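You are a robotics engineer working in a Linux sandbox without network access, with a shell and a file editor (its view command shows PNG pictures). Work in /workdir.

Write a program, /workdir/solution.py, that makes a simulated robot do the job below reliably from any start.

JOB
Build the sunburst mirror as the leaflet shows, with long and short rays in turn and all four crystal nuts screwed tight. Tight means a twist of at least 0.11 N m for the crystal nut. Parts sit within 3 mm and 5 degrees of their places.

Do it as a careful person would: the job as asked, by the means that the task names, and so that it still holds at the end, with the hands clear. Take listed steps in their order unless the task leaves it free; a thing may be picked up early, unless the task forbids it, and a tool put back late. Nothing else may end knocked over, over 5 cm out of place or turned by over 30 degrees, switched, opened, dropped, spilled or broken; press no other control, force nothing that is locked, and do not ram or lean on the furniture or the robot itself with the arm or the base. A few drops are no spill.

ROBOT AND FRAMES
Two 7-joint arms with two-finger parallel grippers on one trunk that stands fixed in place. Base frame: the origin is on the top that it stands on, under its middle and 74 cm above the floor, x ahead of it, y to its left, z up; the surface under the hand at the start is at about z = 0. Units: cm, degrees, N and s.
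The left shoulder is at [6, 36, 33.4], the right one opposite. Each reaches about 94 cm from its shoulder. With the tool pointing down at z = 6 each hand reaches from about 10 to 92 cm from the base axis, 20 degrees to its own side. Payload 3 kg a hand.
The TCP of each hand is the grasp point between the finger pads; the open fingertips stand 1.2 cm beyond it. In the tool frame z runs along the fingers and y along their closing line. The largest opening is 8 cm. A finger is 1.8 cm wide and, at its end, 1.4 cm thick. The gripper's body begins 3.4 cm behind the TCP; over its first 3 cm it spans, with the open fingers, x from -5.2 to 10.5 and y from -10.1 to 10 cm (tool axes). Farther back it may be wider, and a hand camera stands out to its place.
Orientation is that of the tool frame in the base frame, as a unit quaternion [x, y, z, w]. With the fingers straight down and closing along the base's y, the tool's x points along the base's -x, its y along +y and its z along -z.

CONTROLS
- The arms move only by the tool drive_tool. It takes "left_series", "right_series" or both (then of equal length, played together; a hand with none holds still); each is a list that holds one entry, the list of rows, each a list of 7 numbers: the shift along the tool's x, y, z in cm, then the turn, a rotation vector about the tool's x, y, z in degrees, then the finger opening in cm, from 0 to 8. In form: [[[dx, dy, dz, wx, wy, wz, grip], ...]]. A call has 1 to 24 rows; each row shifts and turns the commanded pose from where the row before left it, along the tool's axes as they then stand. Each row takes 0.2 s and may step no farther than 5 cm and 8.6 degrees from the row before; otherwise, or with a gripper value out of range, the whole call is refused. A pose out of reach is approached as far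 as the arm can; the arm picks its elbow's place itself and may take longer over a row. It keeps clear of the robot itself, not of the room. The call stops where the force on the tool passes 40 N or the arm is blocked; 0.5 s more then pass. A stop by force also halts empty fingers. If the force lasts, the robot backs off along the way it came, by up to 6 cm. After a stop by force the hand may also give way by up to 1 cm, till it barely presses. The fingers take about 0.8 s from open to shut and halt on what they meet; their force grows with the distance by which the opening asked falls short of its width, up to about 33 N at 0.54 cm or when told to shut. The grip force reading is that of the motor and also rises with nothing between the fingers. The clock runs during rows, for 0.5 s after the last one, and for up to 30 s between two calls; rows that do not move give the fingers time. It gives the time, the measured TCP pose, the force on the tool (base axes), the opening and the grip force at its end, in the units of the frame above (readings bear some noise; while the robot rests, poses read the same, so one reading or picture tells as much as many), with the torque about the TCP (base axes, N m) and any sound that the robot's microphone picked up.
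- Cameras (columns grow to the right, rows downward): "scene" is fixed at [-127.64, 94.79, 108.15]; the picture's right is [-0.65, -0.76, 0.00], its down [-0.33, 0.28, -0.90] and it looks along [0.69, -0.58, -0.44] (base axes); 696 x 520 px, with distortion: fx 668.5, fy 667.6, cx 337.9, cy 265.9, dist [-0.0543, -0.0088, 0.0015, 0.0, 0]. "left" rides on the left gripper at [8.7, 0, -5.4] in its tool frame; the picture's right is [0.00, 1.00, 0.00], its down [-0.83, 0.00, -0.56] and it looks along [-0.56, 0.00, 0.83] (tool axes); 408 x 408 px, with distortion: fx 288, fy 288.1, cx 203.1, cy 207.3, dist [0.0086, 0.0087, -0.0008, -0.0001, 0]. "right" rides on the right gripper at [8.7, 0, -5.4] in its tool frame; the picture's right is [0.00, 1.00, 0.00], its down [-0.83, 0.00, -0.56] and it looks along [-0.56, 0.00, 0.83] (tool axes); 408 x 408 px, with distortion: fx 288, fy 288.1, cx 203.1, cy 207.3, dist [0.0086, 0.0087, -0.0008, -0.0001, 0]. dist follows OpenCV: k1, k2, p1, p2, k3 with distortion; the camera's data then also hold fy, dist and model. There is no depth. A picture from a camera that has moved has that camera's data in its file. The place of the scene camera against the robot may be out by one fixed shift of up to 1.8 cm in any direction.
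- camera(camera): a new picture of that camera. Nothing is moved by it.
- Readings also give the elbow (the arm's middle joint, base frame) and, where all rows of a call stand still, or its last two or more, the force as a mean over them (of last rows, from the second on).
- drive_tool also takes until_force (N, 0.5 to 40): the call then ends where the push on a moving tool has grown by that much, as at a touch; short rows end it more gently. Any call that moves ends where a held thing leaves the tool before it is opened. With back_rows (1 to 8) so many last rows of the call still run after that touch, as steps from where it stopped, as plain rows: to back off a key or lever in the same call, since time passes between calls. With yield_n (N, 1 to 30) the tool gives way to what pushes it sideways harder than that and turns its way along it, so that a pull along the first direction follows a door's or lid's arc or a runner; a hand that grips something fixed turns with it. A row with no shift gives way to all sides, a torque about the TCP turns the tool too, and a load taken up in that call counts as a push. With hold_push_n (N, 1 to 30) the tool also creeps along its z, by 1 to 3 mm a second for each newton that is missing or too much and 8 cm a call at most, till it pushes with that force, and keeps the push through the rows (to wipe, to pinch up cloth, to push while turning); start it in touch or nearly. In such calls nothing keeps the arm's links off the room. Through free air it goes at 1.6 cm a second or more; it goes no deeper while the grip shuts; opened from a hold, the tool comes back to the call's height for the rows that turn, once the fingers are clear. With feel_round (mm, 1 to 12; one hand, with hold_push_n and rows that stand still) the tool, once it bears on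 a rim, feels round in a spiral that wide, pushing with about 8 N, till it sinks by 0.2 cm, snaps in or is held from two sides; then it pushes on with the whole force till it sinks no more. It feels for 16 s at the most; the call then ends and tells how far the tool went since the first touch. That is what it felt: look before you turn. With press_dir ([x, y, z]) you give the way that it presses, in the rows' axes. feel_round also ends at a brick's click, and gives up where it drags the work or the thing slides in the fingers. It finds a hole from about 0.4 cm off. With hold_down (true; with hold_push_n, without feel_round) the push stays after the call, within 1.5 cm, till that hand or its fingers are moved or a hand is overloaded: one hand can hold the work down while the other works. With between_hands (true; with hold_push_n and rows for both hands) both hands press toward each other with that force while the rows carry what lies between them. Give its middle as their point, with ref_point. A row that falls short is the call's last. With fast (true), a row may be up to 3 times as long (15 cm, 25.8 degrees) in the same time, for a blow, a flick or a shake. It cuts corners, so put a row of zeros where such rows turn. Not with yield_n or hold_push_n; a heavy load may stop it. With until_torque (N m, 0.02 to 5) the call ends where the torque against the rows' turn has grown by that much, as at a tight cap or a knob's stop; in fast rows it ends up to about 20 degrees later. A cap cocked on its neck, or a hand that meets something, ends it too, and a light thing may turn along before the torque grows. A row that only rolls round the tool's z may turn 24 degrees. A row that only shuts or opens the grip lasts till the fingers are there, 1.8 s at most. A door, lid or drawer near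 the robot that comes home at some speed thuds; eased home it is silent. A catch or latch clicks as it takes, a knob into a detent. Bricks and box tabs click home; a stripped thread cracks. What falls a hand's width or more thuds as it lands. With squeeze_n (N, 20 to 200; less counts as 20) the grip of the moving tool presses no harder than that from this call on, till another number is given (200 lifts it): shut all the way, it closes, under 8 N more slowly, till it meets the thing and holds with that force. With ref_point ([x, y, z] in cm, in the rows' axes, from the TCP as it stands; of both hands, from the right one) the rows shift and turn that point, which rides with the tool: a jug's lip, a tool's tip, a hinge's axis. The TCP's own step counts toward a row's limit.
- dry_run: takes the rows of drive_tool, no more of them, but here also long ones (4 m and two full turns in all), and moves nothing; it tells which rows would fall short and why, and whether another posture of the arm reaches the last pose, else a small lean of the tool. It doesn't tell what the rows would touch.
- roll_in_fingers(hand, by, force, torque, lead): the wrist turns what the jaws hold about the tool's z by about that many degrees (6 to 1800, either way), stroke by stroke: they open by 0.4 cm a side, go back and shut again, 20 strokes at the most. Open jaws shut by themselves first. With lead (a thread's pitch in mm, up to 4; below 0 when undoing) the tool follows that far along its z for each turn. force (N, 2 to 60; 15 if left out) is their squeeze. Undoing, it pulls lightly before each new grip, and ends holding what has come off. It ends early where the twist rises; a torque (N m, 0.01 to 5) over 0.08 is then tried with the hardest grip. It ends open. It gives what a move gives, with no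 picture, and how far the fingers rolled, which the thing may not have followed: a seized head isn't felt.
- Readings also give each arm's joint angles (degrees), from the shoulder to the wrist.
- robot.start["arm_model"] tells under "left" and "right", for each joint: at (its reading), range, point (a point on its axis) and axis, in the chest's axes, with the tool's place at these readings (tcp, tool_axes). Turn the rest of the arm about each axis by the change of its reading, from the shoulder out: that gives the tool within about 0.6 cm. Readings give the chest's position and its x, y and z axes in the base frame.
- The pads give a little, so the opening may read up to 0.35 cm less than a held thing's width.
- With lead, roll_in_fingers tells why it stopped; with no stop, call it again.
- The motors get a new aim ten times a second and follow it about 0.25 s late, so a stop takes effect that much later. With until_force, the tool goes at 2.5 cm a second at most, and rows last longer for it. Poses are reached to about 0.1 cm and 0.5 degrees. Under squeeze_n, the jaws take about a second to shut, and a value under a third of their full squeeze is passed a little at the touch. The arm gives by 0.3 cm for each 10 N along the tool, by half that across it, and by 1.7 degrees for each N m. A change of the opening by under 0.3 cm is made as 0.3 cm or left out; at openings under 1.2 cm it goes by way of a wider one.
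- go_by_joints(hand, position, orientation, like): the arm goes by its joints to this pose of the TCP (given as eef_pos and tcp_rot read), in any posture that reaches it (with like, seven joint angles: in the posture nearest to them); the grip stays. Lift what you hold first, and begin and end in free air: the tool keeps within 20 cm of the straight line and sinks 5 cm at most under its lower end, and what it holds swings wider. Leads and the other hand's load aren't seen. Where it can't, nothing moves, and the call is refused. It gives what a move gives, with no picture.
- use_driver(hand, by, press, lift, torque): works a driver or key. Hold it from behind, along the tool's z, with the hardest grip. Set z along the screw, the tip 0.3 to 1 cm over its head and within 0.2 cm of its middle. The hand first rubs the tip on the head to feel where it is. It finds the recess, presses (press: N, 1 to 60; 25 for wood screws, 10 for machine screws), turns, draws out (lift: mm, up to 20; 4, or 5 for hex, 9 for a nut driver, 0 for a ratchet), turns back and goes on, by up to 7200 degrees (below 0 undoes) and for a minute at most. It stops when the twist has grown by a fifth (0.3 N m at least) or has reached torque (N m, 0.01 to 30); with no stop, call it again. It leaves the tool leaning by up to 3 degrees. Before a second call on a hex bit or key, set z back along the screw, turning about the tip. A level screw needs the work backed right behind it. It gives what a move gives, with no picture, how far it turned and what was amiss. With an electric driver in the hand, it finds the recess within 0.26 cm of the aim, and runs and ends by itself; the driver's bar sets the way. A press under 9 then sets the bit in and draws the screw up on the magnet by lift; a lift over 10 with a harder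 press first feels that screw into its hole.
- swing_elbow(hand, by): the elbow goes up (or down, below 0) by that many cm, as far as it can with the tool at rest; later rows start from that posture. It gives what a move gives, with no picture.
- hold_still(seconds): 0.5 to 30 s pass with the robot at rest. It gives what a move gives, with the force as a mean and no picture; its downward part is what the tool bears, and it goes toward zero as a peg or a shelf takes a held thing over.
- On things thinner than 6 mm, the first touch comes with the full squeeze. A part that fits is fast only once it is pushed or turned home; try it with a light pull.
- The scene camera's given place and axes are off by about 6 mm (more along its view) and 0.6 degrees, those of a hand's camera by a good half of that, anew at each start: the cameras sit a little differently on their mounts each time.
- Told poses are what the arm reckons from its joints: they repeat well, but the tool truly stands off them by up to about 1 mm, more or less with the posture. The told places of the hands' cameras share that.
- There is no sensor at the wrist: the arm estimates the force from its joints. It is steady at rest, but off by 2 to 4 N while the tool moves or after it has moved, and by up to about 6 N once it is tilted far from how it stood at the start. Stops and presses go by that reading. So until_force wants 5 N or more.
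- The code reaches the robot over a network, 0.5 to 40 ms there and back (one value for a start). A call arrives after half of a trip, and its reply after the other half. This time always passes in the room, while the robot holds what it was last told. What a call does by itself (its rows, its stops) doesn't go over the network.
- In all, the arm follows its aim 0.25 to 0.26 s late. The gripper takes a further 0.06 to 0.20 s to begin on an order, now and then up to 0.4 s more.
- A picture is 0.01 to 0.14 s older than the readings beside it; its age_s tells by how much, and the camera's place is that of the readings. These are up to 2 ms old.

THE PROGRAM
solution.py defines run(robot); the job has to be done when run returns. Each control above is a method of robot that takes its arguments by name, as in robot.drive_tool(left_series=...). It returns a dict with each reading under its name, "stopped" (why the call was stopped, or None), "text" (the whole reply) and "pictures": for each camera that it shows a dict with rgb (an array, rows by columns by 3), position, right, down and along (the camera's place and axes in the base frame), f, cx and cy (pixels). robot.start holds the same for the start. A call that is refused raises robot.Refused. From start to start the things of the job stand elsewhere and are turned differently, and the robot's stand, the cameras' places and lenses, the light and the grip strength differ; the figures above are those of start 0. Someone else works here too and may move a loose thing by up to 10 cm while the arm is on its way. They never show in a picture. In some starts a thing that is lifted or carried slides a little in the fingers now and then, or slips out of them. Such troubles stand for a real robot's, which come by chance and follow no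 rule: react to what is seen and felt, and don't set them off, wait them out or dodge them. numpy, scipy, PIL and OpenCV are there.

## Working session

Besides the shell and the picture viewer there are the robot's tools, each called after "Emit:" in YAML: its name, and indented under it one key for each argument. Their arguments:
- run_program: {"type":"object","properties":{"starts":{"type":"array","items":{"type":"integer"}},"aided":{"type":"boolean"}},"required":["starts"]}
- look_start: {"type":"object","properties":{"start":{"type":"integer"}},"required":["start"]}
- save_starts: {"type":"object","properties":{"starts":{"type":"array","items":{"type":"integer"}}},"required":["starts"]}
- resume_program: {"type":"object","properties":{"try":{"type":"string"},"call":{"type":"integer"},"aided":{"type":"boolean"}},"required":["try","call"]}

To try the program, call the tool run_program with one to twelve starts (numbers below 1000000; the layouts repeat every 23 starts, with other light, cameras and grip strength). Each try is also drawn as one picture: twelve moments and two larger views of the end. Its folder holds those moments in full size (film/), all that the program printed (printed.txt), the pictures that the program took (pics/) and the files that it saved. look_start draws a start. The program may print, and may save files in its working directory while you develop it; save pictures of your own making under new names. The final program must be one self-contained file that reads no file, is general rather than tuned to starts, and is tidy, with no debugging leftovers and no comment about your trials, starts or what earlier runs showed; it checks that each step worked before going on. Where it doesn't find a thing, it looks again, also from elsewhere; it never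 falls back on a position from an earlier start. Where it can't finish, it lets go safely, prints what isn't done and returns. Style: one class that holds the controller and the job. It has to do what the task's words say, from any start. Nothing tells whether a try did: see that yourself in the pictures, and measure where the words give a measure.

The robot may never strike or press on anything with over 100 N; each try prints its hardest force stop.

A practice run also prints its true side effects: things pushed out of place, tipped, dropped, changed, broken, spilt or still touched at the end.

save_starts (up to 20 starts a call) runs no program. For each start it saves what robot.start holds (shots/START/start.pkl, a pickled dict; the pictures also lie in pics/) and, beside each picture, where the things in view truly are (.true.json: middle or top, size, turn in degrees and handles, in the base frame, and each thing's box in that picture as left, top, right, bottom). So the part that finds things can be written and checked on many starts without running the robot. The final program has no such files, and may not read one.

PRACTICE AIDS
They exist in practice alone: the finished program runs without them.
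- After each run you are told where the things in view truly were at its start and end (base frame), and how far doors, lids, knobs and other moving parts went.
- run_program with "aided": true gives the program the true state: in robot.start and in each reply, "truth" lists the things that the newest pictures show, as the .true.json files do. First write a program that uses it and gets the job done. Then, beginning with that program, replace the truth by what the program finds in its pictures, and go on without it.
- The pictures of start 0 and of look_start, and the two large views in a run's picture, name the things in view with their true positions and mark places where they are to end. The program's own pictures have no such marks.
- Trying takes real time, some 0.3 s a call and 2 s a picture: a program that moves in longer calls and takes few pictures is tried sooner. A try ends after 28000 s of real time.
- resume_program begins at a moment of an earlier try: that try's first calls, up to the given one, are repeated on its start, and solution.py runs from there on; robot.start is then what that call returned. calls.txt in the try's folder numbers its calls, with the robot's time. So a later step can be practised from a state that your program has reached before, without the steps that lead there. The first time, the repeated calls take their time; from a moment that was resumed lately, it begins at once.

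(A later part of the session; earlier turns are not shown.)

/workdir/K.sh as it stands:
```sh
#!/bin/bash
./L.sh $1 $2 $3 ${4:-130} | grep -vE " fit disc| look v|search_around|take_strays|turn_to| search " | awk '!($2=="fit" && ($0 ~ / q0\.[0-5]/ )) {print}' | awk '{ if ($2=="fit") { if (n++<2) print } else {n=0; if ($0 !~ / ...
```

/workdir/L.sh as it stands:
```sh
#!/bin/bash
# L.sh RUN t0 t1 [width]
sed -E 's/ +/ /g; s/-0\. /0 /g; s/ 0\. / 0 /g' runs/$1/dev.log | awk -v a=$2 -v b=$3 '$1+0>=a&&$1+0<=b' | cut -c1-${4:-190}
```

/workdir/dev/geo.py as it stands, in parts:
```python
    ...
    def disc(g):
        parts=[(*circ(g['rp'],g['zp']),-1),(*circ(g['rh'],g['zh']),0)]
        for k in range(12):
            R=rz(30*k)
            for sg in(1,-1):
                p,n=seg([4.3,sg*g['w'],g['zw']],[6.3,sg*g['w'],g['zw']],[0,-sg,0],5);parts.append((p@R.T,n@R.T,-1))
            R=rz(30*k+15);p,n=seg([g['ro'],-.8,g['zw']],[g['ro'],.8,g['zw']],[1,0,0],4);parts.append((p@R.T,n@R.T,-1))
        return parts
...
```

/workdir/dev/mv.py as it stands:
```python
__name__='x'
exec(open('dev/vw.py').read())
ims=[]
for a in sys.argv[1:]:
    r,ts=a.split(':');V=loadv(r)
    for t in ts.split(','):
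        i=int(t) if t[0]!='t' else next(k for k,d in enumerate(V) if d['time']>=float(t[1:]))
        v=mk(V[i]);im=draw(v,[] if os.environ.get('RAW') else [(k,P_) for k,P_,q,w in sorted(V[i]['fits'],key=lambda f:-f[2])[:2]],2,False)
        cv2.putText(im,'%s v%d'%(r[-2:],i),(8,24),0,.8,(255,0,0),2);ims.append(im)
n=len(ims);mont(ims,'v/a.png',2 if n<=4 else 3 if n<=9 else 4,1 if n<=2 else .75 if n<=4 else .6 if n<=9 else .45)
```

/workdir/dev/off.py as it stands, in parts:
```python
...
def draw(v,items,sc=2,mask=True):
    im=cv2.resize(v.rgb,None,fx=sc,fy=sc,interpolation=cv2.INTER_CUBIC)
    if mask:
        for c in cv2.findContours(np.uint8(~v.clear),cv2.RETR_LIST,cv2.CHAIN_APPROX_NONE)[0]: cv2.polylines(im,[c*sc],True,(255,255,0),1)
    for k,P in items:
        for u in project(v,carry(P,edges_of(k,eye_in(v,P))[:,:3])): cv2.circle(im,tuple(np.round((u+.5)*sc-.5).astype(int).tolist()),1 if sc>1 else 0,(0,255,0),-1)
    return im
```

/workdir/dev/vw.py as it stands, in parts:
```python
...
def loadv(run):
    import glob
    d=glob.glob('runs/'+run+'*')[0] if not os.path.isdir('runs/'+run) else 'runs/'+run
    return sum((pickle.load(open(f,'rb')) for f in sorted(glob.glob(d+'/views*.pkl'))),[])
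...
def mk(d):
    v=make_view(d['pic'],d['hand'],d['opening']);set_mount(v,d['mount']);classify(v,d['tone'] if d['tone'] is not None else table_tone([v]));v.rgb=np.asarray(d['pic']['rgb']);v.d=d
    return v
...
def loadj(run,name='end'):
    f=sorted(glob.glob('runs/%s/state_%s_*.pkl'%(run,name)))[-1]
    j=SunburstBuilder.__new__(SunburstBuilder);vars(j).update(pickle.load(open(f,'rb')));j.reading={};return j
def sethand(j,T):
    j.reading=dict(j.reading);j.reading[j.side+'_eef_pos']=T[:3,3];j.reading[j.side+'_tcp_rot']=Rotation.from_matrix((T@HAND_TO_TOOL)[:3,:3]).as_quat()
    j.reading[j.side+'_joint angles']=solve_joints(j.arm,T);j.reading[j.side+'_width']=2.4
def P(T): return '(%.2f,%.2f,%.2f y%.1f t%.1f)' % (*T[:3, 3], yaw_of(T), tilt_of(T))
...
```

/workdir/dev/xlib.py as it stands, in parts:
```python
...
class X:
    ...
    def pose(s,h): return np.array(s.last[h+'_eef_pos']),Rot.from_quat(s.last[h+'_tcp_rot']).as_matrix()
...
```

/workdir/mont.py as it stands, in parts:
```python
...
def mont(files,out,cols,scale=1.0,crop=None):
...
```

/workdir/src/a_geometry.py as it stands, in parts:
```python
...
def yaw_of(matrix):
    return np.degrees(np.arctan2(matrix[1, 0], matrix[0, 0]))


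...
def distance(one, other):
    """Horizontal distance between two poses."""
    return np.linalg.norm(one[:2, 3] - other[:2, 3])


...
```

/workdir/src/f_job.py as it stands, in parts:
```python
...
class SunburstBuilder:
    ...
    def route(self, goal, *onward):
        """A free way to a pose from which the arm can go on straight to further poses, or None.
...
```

View /workdir/runs/036_start221/film.png

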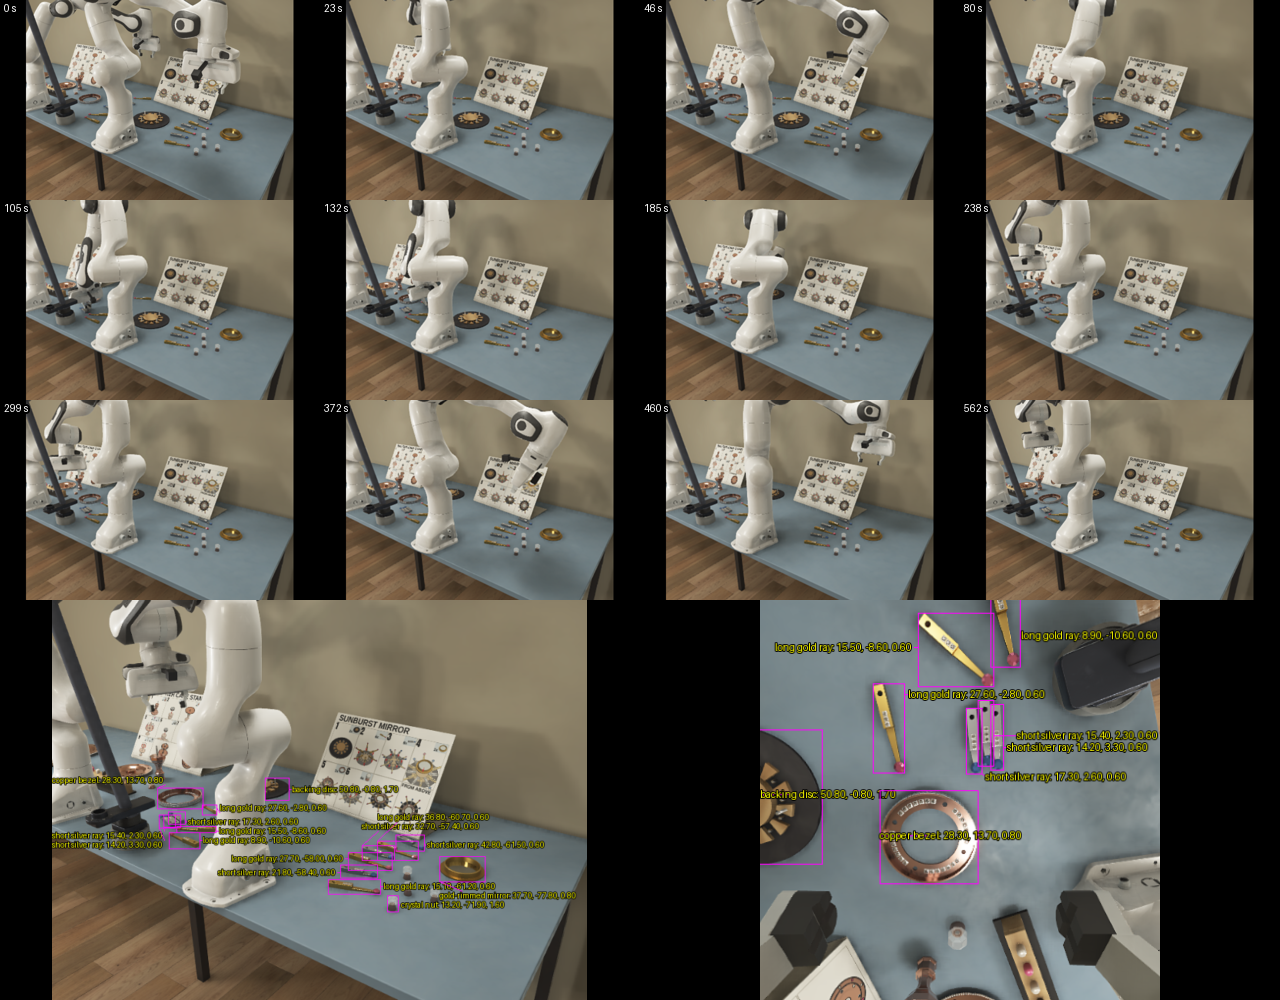

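```bash
cd /workdir && ./K.sh 036_start221 70 157 150 | cut -c1-140 | head -70
```

```text
 74.8 choose_spot arr
 74.8 <choose_spot (50.91,-0.92,0.00 y38.0 t0.0) cpu0
 74.8 pick short ray(33.13,-10.60,0.00 y80.4 t0.0)
 77.0 .53 drive 2 (30.73,-29.04,9.00 y68.9 t23.8) w2.44 F [-0.5, 0.8, -1.0] T -0.21 q [ -8 43 170 -20 -27] 
 79.0 .54 drive 7 (33.67,-7.64,7.56 y80.0 t0.3) w2.44 F [1.7, -2.1, 1.0] T -0.16 q [ 14 43 155 -33 -11] 
 79.0 recognise short ray(33.13,-10.60,0.00 y80.4 t0.0)
 79.0 <recognise True cpu0
 79.0 close_on short ray(33.02,-10.32,0.00 y80.9 t0.0) (3.05,0.00,1.50 y0.0 t0.0)
 80.0 .56 drive 2 (33.54,-7.35,3.63 y81.2 t0.3) w2.44 F [-0.4, 0.2, 0.6] T -0.13 q [ 22 30 151 -47 -1] 
 81.9 .57 drive 7 (33.48,-7.30,1.54 y80.8 t0.2) w2.44 F [0.4, -0.5, 1.1] T -0.02 q [ 26 25 149 -54 5] 
 83.0 .58 drive 2 (33.48,-7.30,1.55 y80.8 t0.2) w1.32 F [0.4, -0.5, 1.3] T -0.02 q [ 26 25 149 -54 5] 
 83.9 .59 drive 2 (33.49,-7.32,2.50 y80.8 t0.2) w1.32 F [0.2, 0.7, 1.1] T -0.07 q [ 24 27 150 -51 3] 
 83.9 park
 86.6 .60 drive 7 (22.23,0.61,2.53 y65.9 t0.3) w1.32 F [0.7, -0.7, 0.6] T -0.02 q [ 24 26 150 -50 38] 
 86.6 measure_held v18
 86.6 fit short ray q0.89 n44 d [-0.02 -0.04 0.01 -0.03 -0.38 0.24] (21.02,-2.21,0.98 y66.2 t0.6) 
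 87.6 .62 drive 2 (22.24,0.62,2.53 y65.9 t0.3) w1.32 F [0.8, -0.4, 0.9] T -0.02 q [ 24 27 149 -49 36] 
 89.3 .63 drive 6 (22.26,0.49,1.54 y66.0 t0.3) w1.32 F [0.4, 0.7, 2.0] T -0.14 q [ 26 24 149 -52 39] 
 90.4 .64 drive 2 (22.26,0.48,1.43 y66.0 t0.6) w2.41 F [0.8, -0.2, 0.6] T -0.13 q [ 26 24 148 -52 38] 
 91.7 .65 drive 4 (22.27,0.52,6.43 y65.9 t0.6) w2.41 F [1.6, 1.0, -0.8] T -0.16 q [ 17 39 153 -36 26] 
 91.7 pick short ray(38.49,-14.86,0.00 y88.6 t0.0)
 92.9 .66 swing (22.27,0.48,6.47 y66.0 t0.6) w2.41 F [0.9, 0.0, 1.2] T -0.13 q [ 14 29 154 -25 18] | right hand out of reach, approached as 
 94.9 .67 drive 7 (38.50,-11.90,7.56 y88.5 t0.2) w2.41 F [0.5, -0.4, 0.1] T -0.16 q [ 12 30 154 -22 -36] 
 94.9 recognise short ray(38.49,-14.86,0.00 y88.6 t0.0)
 94.9 <recognise True cpu0
 94.9 close_on short ray(38.56,-14.72,0.00 y89.2 t0.0) (3.05,0.00,1.50 y0.0 t0.0)
 95.9 .69 drive 2 (38.54,-11.66,3.69 y88.9 t0.2) w2.41 F [0.2, 0.4, 0.9] T -0.09 q [ 20 20 151 -34 -27] 
 97.8 .70 drive 7 (38.65,-11.65,1.46 y89.4 t0.3) w2.41 F [0.3, 0.0, 1.6] T 0.09 q [ 24 15 149 -39 -24] 
 99.2 .71 drive 2 (38.65,-11.65,1.46 y89.4 t0.3) w1.32 F [0.4, -0.1, 1.7] T 0.09 q [ 24 15 149 -39 -24] 
 100.1 .72 drive 2 (38.64,-11.69,2.47 y89.4 t0.3) w1.32 F [1.0, -0.5, 0.0] T 0.04 q [ 22 18 150 -37 -25] 
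 100.1 park
 104.8 .73 drive 18 (17.02,2.47,2.44 y74.0 t0.3) w1.32 F [1.0, -0.3, 0.7] T -0.12 q [ 21 15 151 -35 26] 
 104.8 measure_held v20
 104.8 fit short ray q0.86 n44 d [ 0.01 -0.02 0 -0.12 -0.25 0.47] (16.19,-0.49,1.01 y74.5 t0.2) 
 105.8 .75 drive 2 (17.03,2.46,2.44 y73.5 t0.4) w1.32 F [-0.6, -0.6, 0.7] T -0.11 q [ 22 15 152 -34 26] 
 106.8 .76 drive 6 (17.05,2.45,2.35 y73.5 t0.4) w1.32 F [-0.1, -0.5, 0.6] T -0.11 q [ 22 15 151 -35 26] stopped in row 2 (right hand): the f
 107.9 .77 drive 2 (17.05,2.44,2.34 y73.5 t0.4) w2.41 F [0.0, -0.5, 0.8] T -0.12 q [ 22 15 151 -35 26] 
 109.2 .78 drive 4 (17.04,2.46,7.34 y73.5 t0.3) w2.41 F [0.3, -0.8, 0.6] T -0.19 q [ 12 30 155 -20 15] 
 109.2 pick long ray(51.38,-17.86,0.00 y116.1 t0.0)
 109.2 rise
 111.4 .79 drive 8 (21.39,6.28,33.02 y70.0 t19.8) w2.41 F [-0.4, -0.1, -0.1] T -0.24 q [ -6 37 122 3 -3] 
 115.4 .81 go_by (39.39,-22.60,31.05 y22.2 t27.0) w7.98 F [0.8, -0.2, 0.4] T -0.21 q [-14 1 135 0 0] 
 116.4 .82 hold_ (39.39,-22.60,31.04 y22.2 t27.0) w7.98 F [0.8, -0.2, 0.3] T -0.21 q [-14 1 135 0 0] 
 118.9 .84 drive 2 (39.40,-22.61,31.03 y21.8 t26.9) w2.44 F [0.8, -0.3, 0.2] T -0.21 q [-14 1 135 0 0] 
 122.2 .85 drive 14 (48.61,-12.37,6.78 y116.3 t32.0) w2.44 F [0.1, 1.1, 0.4] T 0.01 q [ 23 6 131 -52 -36] 
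 122.2 recognise long ray(51.38,-17.86,0.00 y116.1 t0.0)
 122.2 <recognise True cpu0
 122.2 close_on long ray(51.37,-17.44,0.00 y116.4 t0.0) (3.05,0.00,1.79 y0.0 t32.0)
 123.3 .87 drive 2 (49.56,-13.66,3.71 y116.2 t32.1) w2.44 F [0.5, 0.6, 0.0] T 0.04 q [ 28 4 130 -56 -34] 
 125.2 .88 drive 7 (49.98,-14.73,1.77 y116.6 t32.2) w2.44 F [1.0, 0.8, 0.7] T -0.08 q [ 31 3 129 -58 -33] 
 126.3 .89 drive 2 (49.97,-14.73,1.77 y116.6 t32.2) w1.32 F [1.0, 0.8, 0.8] T -0.08 q [ 31 3 129 -58 -33] 
 127.2 .90 drive 2 (49.68,-14.15,2.78 y116.4 t32.3) w1.32 F [-0.1, 0.4, -0.3] T -0.16 q [ 29 4 129 -57 -34] 
 127.2 park
 130.9 .91 drive 13 (27.16,-4.64,2.85 y81.3 t31.8) w1.32 F [1.4, 0.2, 0.5] T -0.11 q [ 26 18 136 -25 -1] 
 130.9 measure_held v23
 130.9 fit long ray q0.98 n44 d [ 0 0.01 -0.02 0.01 -0.26 0 ] (26.70,-7.64,1.04 y81.4 t0.4) 
 131.9 .93 drive 2 (27.24,-4.58,2.72 y81.0 t32.2) w1.32 F [0.2, 1.0, 0.2] T -0.02 q [ 26 18 136 -25 -1] 
 133.4 .94 drive 5 (27.27,-4.39,1.80 y81.0 t32.2) w1.32 F [0.1, 1.1, 2.0] T -0.01 q [ 28 18 135 -26 0] 
 134.5 .95 drive 2 (27.27,-4.39,1.80 y81.0 t32.2) w2.41 F [-0.2, 0.8, 0.7] T -0.02 q [ 28 18 135 -26 0] 
 135.8 .96 drive 4 (27.26,-4.44,6.78 y81.0 t32.2) w2.41 F [0.3, 0.0, 0.0] T -0.1 q [ 20 20 137 -21 -4] 
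 137.4 .97 drive 5 (30.00,-0.28,22.03 y55.9 t24.9) w2.41 F [1.0, 0.1, 0.0] T -0.35 q [ 3 22 130 -1 1] 
 145.7 fit short ray q0.97 n196 d [-0.06 0.1 -0.02 -1.48 0.92 -0.94] (14.44,-0.95,-0.02 y75.0 t1.7) 
 145.7 fit ray on its side q0.89 n150 d [-0.02 0.15 -0.1 0.97 -0.98 -0.93] (14.40,-0.89,-0.10 y75.1 t1.4) 
 145.7 <search None cpu12
 145.7 slide_disc
```

```bash
cd /workdir && export OMP_NUM_THREADS=1 OPENBLAS_NUM_THREADS=1; RAW=1 python dev/mv.py 036_start221:18,20,21,24 >/dev/null; sed -n 1,62p src/b_kit.py
```

```text
# ----------------------------------------------------- the parts of the kit

PLATE_RADIUS, PLATE_TOP = 10.2, 0.59
HUB_RADIUS, HUB_TOP = 4.05, 1.93
SLOT_HALF_WIDTH, WEDGE_RADIUS, WEDGE_TOP = 0.773, 6.6, 1.34
PIN_CIRCLE = 5.3
STUD_CIRCLE, STUD_RADIUS, STUD_TOP = 5.7, 0.25, 3.48
STUD_ANGLES = (15, 105, 195, 285)
RAY_START, RAY_END, RAY_HALF_WIDTH, RAY_TOP, RAY_HOLE = -1.09, 4.39, 0.7, 1.2, 0.335
GEM_AT = {"long ray": 9.9, "short ray": 6.9}
GEM_COLOUR = {"long ray": "pink", "short ray": "blue"}
FLANGE_RADIUS, FLANGE_TOP, RIM_INNER, RIM_OUTER, RIM_TOP = 5.37, 0.3, 4.07, 4.32, 1.62
BEZEL_INNER, BEZEL_FLOOR, BEZEL_HOLE, WALL_INNER, WALL_OUTER, WALL_TOP = 4.55, 0.4, 0.35, 6.8, 7.12, 1.58
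HOLLOWS = {"mirror": (RIM_INNER, RIM_TOP - FLANGE_TOP), "bezel": (WALL_INNER, WALL_TOP - BEZEL_FLOOR)}
NUT_CONE = ((0.94, 0.0), (0.6, 1.2))
NUT_CRYSTAL = ((0.65, 1.2), (1.17, 1.68), (1.17, 2.5), (0.62, 3.1))
NUT_MIDDLE, NUT_FLAT, NUT_HOLE = 2.1, 1.08, 0.3
LAID_DOWN = pose(-NUT_MIDDLE, 0, NUT_FLAT, pitch=90) @ pose(yaw=22.5)    # a nut in the frame of a lying nut
THREAD_PITCH, THREAD_LENGTH = 0.08, 0.45
KIT = {"long ray": 6, "short ray": 6, "mirror": 1, "bezel": 1, "nut": 4}
LEAFLET_WIDTH, LEAFLET_SLOPE, LEAFLET_TOP = 42.0, 1.9, 28.0


def new_part(kind, place, stray=False):
    """A stray part has fallen: it may lie tilted or on top of others.

    A nut that has toppled is a "lying nut". Its pose is kept level, and .tip says how far its cone points upward.
    """
    return SimpleNamespace(kind=kind, pose=place, stray=stray, rolled=0, tip=0)


def without(parts, *left_out):
    return [part for part in parts if not any(part is other for other in left_out)]


def stud_at(angle):
    return pose(yaw=angle) @ pose(x=STUD_CIRCLE)


def solids(kind):
    """Convex bodies, as corner lists, that together hold a part."""
    if kind in GEM_AT:
        gem = GEM_AT[kind]
        return [box((RAY_START, RAY_END), (-RAY_HALF_WIDTH, RAY_HALF_WIDTH), (0, RAY_TOP)),
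                np.vstack([box([RAY_END], (-0.6, 0.6), (0, 0.6)), box([gem], (-0.3, 0.3), (0, 0.4))]),
                prism(((0.78, 0.4), (0.78, 0.8), (0.4, 1.1)), 8, x=gem)]
    if kind == "mirror":
        return [prism(((FLANGE_RADIUS, 0), (FLANGE_RADIUS, FLANGE_TOP), (RIM_OUTER, RIM_TOP)))]
    if kind == "bezel":
        return [prism(((WALL_OUTER + 0.1, 0), (WALL_OUTER + 0.1, WALL_TOP)), 36)]
    if kind == "nut":
        return [prism(NUT_CONE, 16), prism(NUT_CRYSTAL, 8)]
    if kind == "lying nut":
        return [carry(LAID_DOWN, corners) for corners in solids("nut")]
    return [prism(((PLATE_RADIUS, 0), (PLATE_RADIUS, PLATE_TOP)), 36),
            prism(((WEDGE_RADIUS + 0.1, 0), (WEDGE_RADIUS + 0.1, HUB_TOP)))] + [
        carry(stud_at(angle), prism(((STUD_RADIUS, 0), (STUD_RADIUS, STUD_TOP)), 8)) for angle in STUD_ANGLES]


# An edge is an array of rows (point, tangent). The functions below give the
# edges of a part that show well from the point "eye", all in the part's frame.
```

View /workdir/v/a.png

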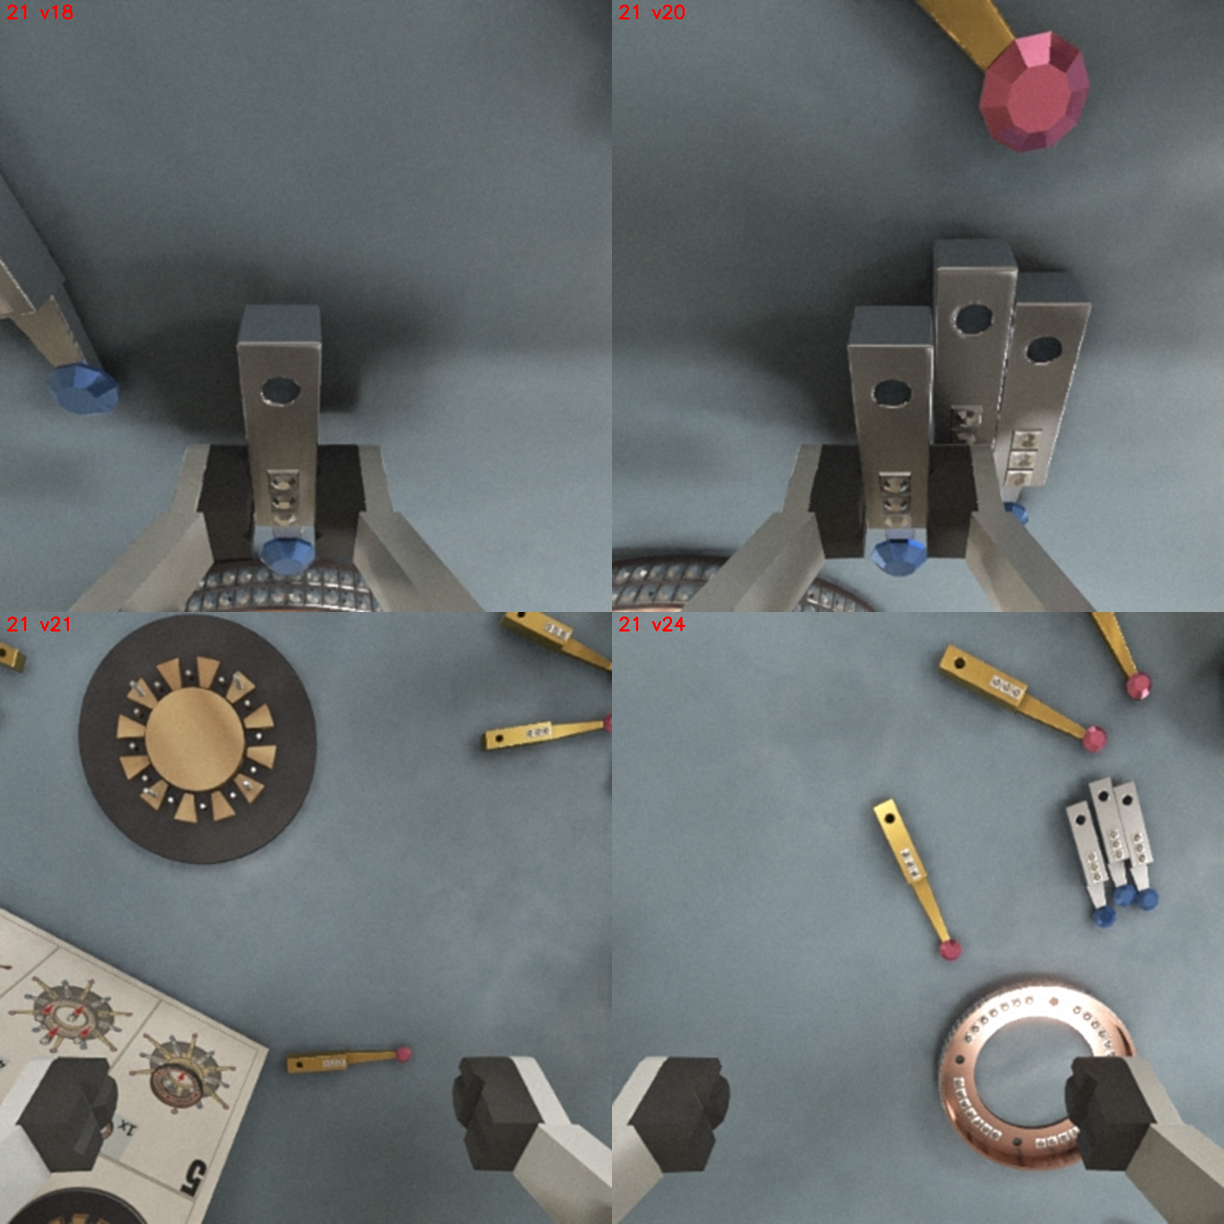

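```bash
cd /workdir && export OMP_NUM_THREADS=1 OPENBLAS_NUM_THREADS=1; cat > /tmp/t.py <<'EOF'
__name__='x';exec(open('dev/vw.py').read())
V=loadv('036_start221');ims=[]
for i in (17,18,19):
    v=mk(V[i]);ims.append(draw(v,[(p.kind,p.pose) for p in V[i]['loose'] if distance(p.pose,v.hand)<20],2,False))
mont(ims,'v/a.png',3,.5)
e=V[20];print([(p.kind,P(p.pose)) for p in e['loose'] if distance(p.pose,pose(25,0))<15])
j=loadj('036_start221');j.loose=e['loose'];j.held=e['held'];j.disc.pose=e['disc'];j.missed=[];sethand(j,pose(38.64,-11.69,2.47,89.4));j.reading['right_width']=1.32
j.reaches=lambda p:True
path=j.route(pose(17.02,2.47,2.46,74))
print(' '.join('(%.0f,%.0f,%.1f y%.0f)'%(*p[:3,3],yaw_of(p)) for p in path))
EOF
python /tmp/t.py
```

```text
[('long ray', '(18.10,-12.97,0.00 y120.0 t0.0)'), ('short ray', '(24.67,-9.49,0.00 y78.0 t0.0)'), ('bezel', '(28.36,13.45,0.00 y29.6 t0.0)'), ('short ray', '(21.02,-2.26,0.00 y66.0 t0.0)')]
(38,-11,2.5 y89) (38,-10,2.5 y88) (37,-10,2.5 y88) (36,-9,2.5 y87) (36,-9,2.4 y87) (35,-8,2.4 y87) (35,-7,2.4 y86) (34,-7,2.4 y86) (34,-6,2.4 y85) (33,-6,2.4 y85) (32,-5,2.4 y84) (32,-5,2.4 y84) (31,-4,2.8 y83) (30,-4,2.8 y83) (30,-3,3.1 y82) (29,-3,3.1 y82) (28,-2,3.1 y81) (28,-2,3.1 y81) (27,-2,3.1 y80) (26,-1,3.1 y80) (25,-1,3.1 y79) (25,-0,3.1 y79) (24,-0,3.1 y78) (23,0,3.1 y78) (22,1,3.1 y77) (22,1,3.1 y77) (21,1,3.1 y76) (20,2,3.1 y76) (19,2,3.1 y75) (19,2,3.1 y75) (18,2,3.1 y74) (17,2,2.9 y74) (17,2,2.5 y74)
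```

View /workdir/v/a.png

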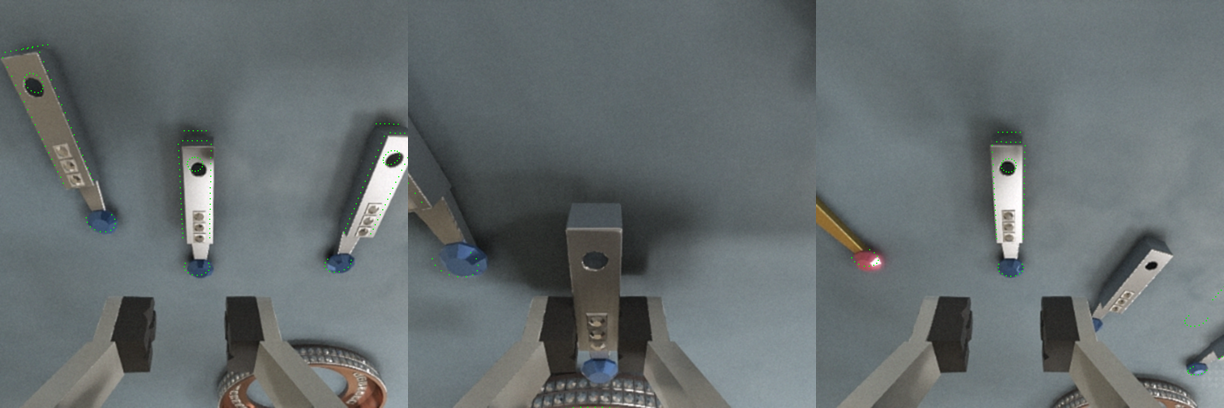

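```bash
cd /workdir; ./K.sh 036_start222 1290 1520 150 | cut -c1-130 | grep -v "go_by\|hold_" | tail -48
```

```text
1332.5 .787 swing (24.63,15.07,21.85 y69.9 t25.2) w7.96 F [-0.4, -0.6, 1.9] T 0.13 q [ 22 14 104 -4 4] | right hand out of reach, 
1339.5 fit lying nut q0.62 n166 d [-0.15 0.07 -0.1 -0.06 -0.01 3.79] (17.61,3.46,0.61 y-131.0 t20.0) 
1339.5 fit lying nut q0.60 n162 d [-0.04 0.19 -0.16 0.07 1.69 -0.36] (30.77,9.63,1.95 y-47.5 t81.7) 
1339.5 rise
1407.0 .838 swing (28.09,10.09,22.22 y64.4 t24.9) w7.96 F [0.9, 0.2, 0.9] T 0.24 q [ 19 34 112 -9 7] | right hand out of reach, ap
1411.1 .842 swing (34.03,6.77,21.98 y96.5 t25.0) w7.96 F [0.7, -0.9, 0.8] T 0.13 q [ 16 35 116 -23 -22] | right hand out of reach,
1414.8 fit lying nut q0.78 n99 d [-0.42 0.02 -0.02 0.09 2.96 5.92] (32.92,-11.66,-0.10 y111.2 t17.0) 
1414.8 fit lying nut q0.73 n83 d [-0.3 0.03 -0.06 -0.01 -0.55 0.55] (32.98,-11.94,-0.06 y105.5 t0.5) 
1414.8 <search None cpu44
1414.8 <dismiss None cpu44
1414.8 <pick False cpu45
1414.8 <add None cpu45
1414.8 add nut
1414.8 pick lying nut(32.97,-11.94,0.00 y89.8 t0.0)
1425.5 .847 swing (21.63,12.68,22.01 y32.6 t24.8) w3.24 F [1.9, 0.1, 2.7] T 0.16 q [ 16 35 117 6 34] | right hand out of reach, ap
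1428.1 recognise lying nut(32.97,-11.94,0.00 y89.8 t0.0)
1428.1 fit lying nut q0.73 n60 d [ 0.48 -0.06 -0.09 0.11 1.46 -0.7 ] (33.03,-13.10,0.56 y18.4 t89.8) 
1428.1 fit lying nut q0.85 n60 d [ 0.48 -0.07 -0.07 -0.34 1.2 0.35] (32.68,-13.04,0.56 y106.4 t89.5) 
1428.1 dismiss lying nut(32.97,-11.94,0.00 y89.8 t0.0)
1439.4 fit lying nut q0.60 n141 d [ 0.07 0.15 -0.06 -0.05 4.02 2.35] (26.31,2.60,0.29 y-57.6 t4.0) 
1439.4 fit lying nut q0.66 n157 d [ 0.24 0.11 -0.07 0.14 -2.96 1.01] (26.16,2.78,0.27 y-59.0 t17.0) 
1439.4 find_disc
1451.8 rise
1513.5 .906 swing (24.85,15.11,22.05 y69.7 t25.1) w8.00 F [0.2, -0.5, 2.3] T 0.1 q [ 22 14 104 -4 4] | right hand out of reach, ap
```

```bash
cd /workdir && ./L.sh 036_start222 1200 1335 150 | grep -vE " fit (lying )?nut q0\.[0-5]| fit disc" | cut -c1-125 | awk '/add nut/{n++} n>=2' | tail -62; ./L.sh 036_start222 1425 1429 130 | grep "fit\|look"
```

```text
1254.6 .735 drive 2 (34.13,6.78,22.06 y97.0 t25.0) w7.96 F [1.0, 1.2, 1.7] T 0.0 q [ 14 25 116 -21 -24] 
1254.6 look v178
1257.9 .737 drive 11 (21.60,12.77,21.99 y32.0 t24.9) w7.96 F [1.2, 0.7, 1.2] T 0.07 q [ 14 26 117 9 32] 
1258.8 .738 drive 2 (21.61,12.77,21.98 y32.0 t24.9) w7.96 F [1.2, 0.5, 1.3] T 0.06 q [ 14 26 117 9 32] 
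1258.8 look v179
1258.8 take_strays [v177 v178 v179] (25.91,5.65,0.86 y73.1 t0.0)
1258.8 fit lying nut q0.64 n162 d [-0.16 -0.19 0.16 0.22 -0.33 0.69] (29.30,16.82,0.86 y45.7 t20.3) 
1258.8 fit lying nut q0.60 n201 d [ 0.1 -0.16 -0.04 0.46 -1.38 -5.1 ] (32.06,8.33,1.12 y-20.5 t21.4) 
1258.8 <take_strays None cpu9
1258.8 <search_around False cpu11
1258.8 find_disc
1270.9 .740 drive 8 (24.94,15.11,22.00 y69.6 t25.2) w7.96 F [0.5, -1.7, 1.0] T 0.2 q [ 24 28 104 -10 7] 
1271.9 .741 drive 2 (24.94,15.11,22.00 y69.6 t25.2) w7.96 F [0.6, -1.9, 1.0] T 0.19 q [ 24 28 104 -9 7] 
1271.9 look v180
1271.9 rise
1275.2 .743 drive 5 (21.60,6.15,32.94 y69.8 t19.7) w7.96 F [0.8, -0.7, 2.0] T -0.06 q [ -5 29 122 2 -2] 
1276.2 .744 drive 2 (21.60,6.16,32.95 y69.8 t19.7) w7.96 F [0.9, -0.7, 2.1] T -0.06 q [ -5 29 122 2 -2] 
1278.2 .745 go_by (41.85,-39.36,31.02 y-5.1 t26.8) w7.96 F [2.8, -1.1, 0.5] T 0.2 q [-14 -1 135 0 0] 
1281.0 .746 go_by (12.21,-71.49,30.96 y-79.9 t27.0) w7.96 F [1.3, -2.2, -0.2] T 0.25 q [-14 -2 135 0 0] 
1282.0 .747 hold_ (12.28,-71.50,30.96 y-80.0 t26.9) w7.96 F [0.7, -1.7, -0.3] T 0.21 q [-14 -2 135 0 0] 
1282.0 look v181
1284.4 .749 go_by (30.06,-62.81,31.01 y-48.2 t27.1) w7.96 F [1.0, 0.6, 1.6] T 0.29 q [-14 0 135 0 0] 
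1285.5 .750 hold_ (30.06,-62.81,31.01 y-48.2 t27.1) w7.96 F [1.1, 0.6, 1.5] T 0.29 q [-14 0 135 0 0] 
1285.5 look v182
1287.1 .752 go_by (40.54,-45.95,31.00 y-16.3 t27.0) w7.96 F [-0.6, 0.1, 1.2] T 0.09 q [-14 0 135 0 0] 
1288.1 .753 hold_ (40.53,-45.97,30.99 y-16.3 t27.0) w7.96 F [-0.5, 0.2, 1.2] T 0.09 q [-14 0 135 0 0] 
1288.1 look v183
1290.0 .755 go_by (40.55,-26.09,30.95 y16.1 t27.3) w7.96 F [1.7, -0.7, 1.6] T 0.11 q [-14 2 135 0 0] 
1291.0 .756 hold_ (40.56,-26.14,30.95 y16.0 t27.2) w7.96 F [1.7, -0.7, 1.7] T 0.11 q [-14 2 135 0 0] 
1291.0 look v184
1292.7 .758 go_by (30.00,-9.26,31.00 y48.0 t27.2) w7.96 F [1.5, 0.1, 0.3] T 0.17 q [-14 0 135 0 0] 
1293.7 .759 hold_ (30.05,-9.29,30.99 y48.0 t27.2) w7.96 F [1.5, -1.3, 1.1] T 0.15 q [-14 0 135 0 0] 
1293.7 look v185
1296.0 .761 go_by (13.50,-0.85,30.96 y77.9 t26.9) w7.96 F [2.5, -0.1, 1.5] T 0.1 q [-14 3 135 0 0] 
1297.1 .762 hold_ (13.50,-0.85,30.96 y77.9 t26.9) w7.96 F [2.4, 0.1, 1.6] T 0.1 q [-14 3 135 0 0] 
1297.1 look v186
1299.3 .764 go_by (23.70,12.84,33.96 y69.9 t15.0) w7.96 F [-0.1, -1.9, 1.7] T 0.14 q [ 4 1 110 0 0] 
1300.3 .765 hold_ (23.70,12.84,33.96 y69.9 t15.0) w7.96 F [-0.3, -1.8, 1.7] T 0.15 q [ 4 1 110 0 0] 
1300.3 look v187
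1302.7 .767 go_by (44.64,-1.17,34.00 y41.9 t15.2) w7.96 F [0.5, -1.0, 2.1] T 0.01 q [ 4 1 110 0 0] 
1303.7 .768 hold_ (44.62,-1.15,33.99 y42.1 t15.2) w7.96 F [0.4, -1.0, 2.1] T 0.02 q [ 4 1 110 0 0] 
1303.7 look v188
1305.3 .770 go_by (56.42,-23.45,34.03 y14.0 t14.9) w7.96 F [1.7, 0.5, 0.0] T 0.18 q [ 4 -12 110 1 -1] 
1306.3 .771 hold_ (56.37,-23.37,34.03 y14.0 t14.9) w7.96 F [1.2, 0.2, 1.3] T 0.12 q [ 4 -12 110 1 0] 
1306.3 look v189
1308.2 .773 go_by (56.39,-48.59,34.01 y-14.1 t15.0) w7.96 F [0.1, -0.4, 0.5] T 0.16 q [ 4 -6 110 0 0] 
1309.2 .774 hold_ (56.40,-48.54,34.00 y-14.0 t15.2) w7.96 F [1.4, -0.4, 0.9] T 0.2 q [ 4 -6 110 0 0] 
1309.2 look v190
1311.6 .776 go_by (44.69,-70.81,34.00 y-41.8 t14.8) w7.96 F [-0.3, 0.6, -0.1] T 0.16 q [ 4 -2 110 0 0] 
1312.6 .777 hold_ (44.68,-70.80,34.00 y-41.8 t14.7) w7.96 F [-0.1, 0.7, 0.0] T 0.16 q [ 4 -2 110 0 0] 
1312.6 look v191
1314.0 .779 go_by (25.43,-84.25,33.96 y-68.0 t15.0) w7.96 F [2.8, -0.7, 0.2] T 0.23 q [ 4 -4 110 0 0] 
1315.1 .780 hold_ (25.56,-84.16,33.97 y-68.0 t15.0) w7.96 F [1.6, -0.5, 0.4] T 0.21 q [ 4 -4 110 0 0] 
1315.1 look v192
1317.3 .782 go_by (19.55,-69.36,30.98 y-68.0 t27.0) w7.96 F [1.0, -0.6, 0.2] T 0.25 q [-14 -2 135 0 0] 
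1317.3 search_around (23.20,10.43,-0.03 y79.4 t0.0)
1327.6 .783 drive 24 (21.84,4.84,21.95 y68.7 t25.2) w7.96 F [0.4, -1.5, 1.2] T 0.16 q [ 11 65 128 -9 8] 
1329.2 .784 drive 5 (24.63,15.10,21.82 y69.9 t25.2) w7.96 F [0.4, -2.4, 1.0] T 0.09 q [ 33 54 103 -22 17] 
1330.1 .785 drive 2 (24.64,15.08,21.85 y69.9 t25.2) w7.96 F [0.2, -2.6, 0.9] T 0.09 q [ 33 54 103 -22 17] 
1330.1 look v193
1332.5 .787 swing (24.63,15.07,21.85 y69.9 t25.2) w7.96 F [-0.4, -0.6, 1.9] T 0.13 q [ 22 14 104 -4 4] | right hand out of re
1334.3 .788 drive 6 (31.30,12.36,22.10 y102.3 t24.8) w7.96 F [1.8, 0.5, 1.3] T 0.08 q [ 19 15 109 -19 -25] 
1428.1 look v211
1428.1 fit lying nut q0.73 n60 d [ 0.48 -0.06 -0.09 0.11 1.46 -0.7 ] (33.03,-13.10,0.56 y18.4 t89.8) 
1428.1 fit lying nut q0.40 n60 d [ 0.02 -0.01 -0.05 0.17 -1.47 -3.2 ] (32.98,-11.92,-0.05 y86.6 t1.5) 
1428.1 fit lying nut q0.85 n60 d [ 0.48 -0.07 -0.07 -0.34 1.2 0.35] (32.68,-13.04,0.56 y106.4 t89.5) 
1428.1 fit lying nut q0.37 n60 d [ 0.08 -0.07 -0.03 0.2 -0.5 1.35] (33.06,-11.89,-0.03 y73.1 t0.5) 
1428.1 fit lying nut q0.80 n59 d [ 0.51 0.03 -0.1 -0.16 1. 1.14] (33.30,-13.06,0.54 y166.4 t89.3) 
1428.1 fit lying nut q0.35 n60 d [ 0 -0.01 -0.07 0.01 -0.49 1.42] (32.98,-11.94,-0.07 y109.2 t0.5) 
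```

```bash
cd /workdir && export OMP_NUM_THREADS=1 OPENBLAS_NUM_THREADS=1; ./K.sh 036_start222 1090 1250 150 | cut -c1-118 | grep -v "go_by\|hold_\|swing" | awk '/add nut/{n++} n>=1' | tail -40;  cat > /tmp/t.py <<'EOF'
__name__='x';exec(open('dev/vw.py').read())
V=loadv('036_start222');ims=[]
for i in (173,174,175,176,211,212):
    v=mk(V[i]);im=draw(v,[(p.kind,p.pose) for p in V[i]['loose'] if p.stray],2,False);cv2.putText(im,str(i),(5,40),0,1.4,(255,0,0),3);ims.append(im)
mont(ims,'v/a.png',3,.5)
EOF
python /tmp/t.py
```

```text
1222.4 add nut
1222.4 pick nut(32.89,-11.98,0.00 y0.6 t0.0)
1225.0 recognise nut(32.89,-11.98,0.00 y0.6 t0.0)
1225.0 dismiss nut(32.89,-11.98,0.00 y0.6 t0.0)
1236.3 fit nut q0.69 n135 d [-0.06 -0.02 -0.81 0.35 -0.36 -2.33] (32.95,-11.99,0.27 y-2.3 t0.5) 
1236.3 fit nut q0.62 n136 d [ 0.01 -0.01 -0.79 0.16 -0.05 0.83] (33.03,-11.97,0.29 y30.8 t0.2) 
1236.3 <search None cpu10
1236.3 <dismiss None cpu10
1236.3 <recognise False cpu11
1236.3 <pick False cpu11
1236.3 <add None cpu11
1236.3 add nut
1236.3 pick lying nut(25.91,5.65,0.86 y73.1 t0.0)
1236.3 free_up lying nut(25.91,5.65,0.86 y73.1 t0.0)
1236.3 <free_up False cpu0
1247.2 free_up lying nut(25.91,5.65,0.86 y73.1 t0.0)
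1247.2 <free_up False cpu0
1247.2 dismiss lying nut(25.91,5.65,0.86 y73.1 t0.0)
```

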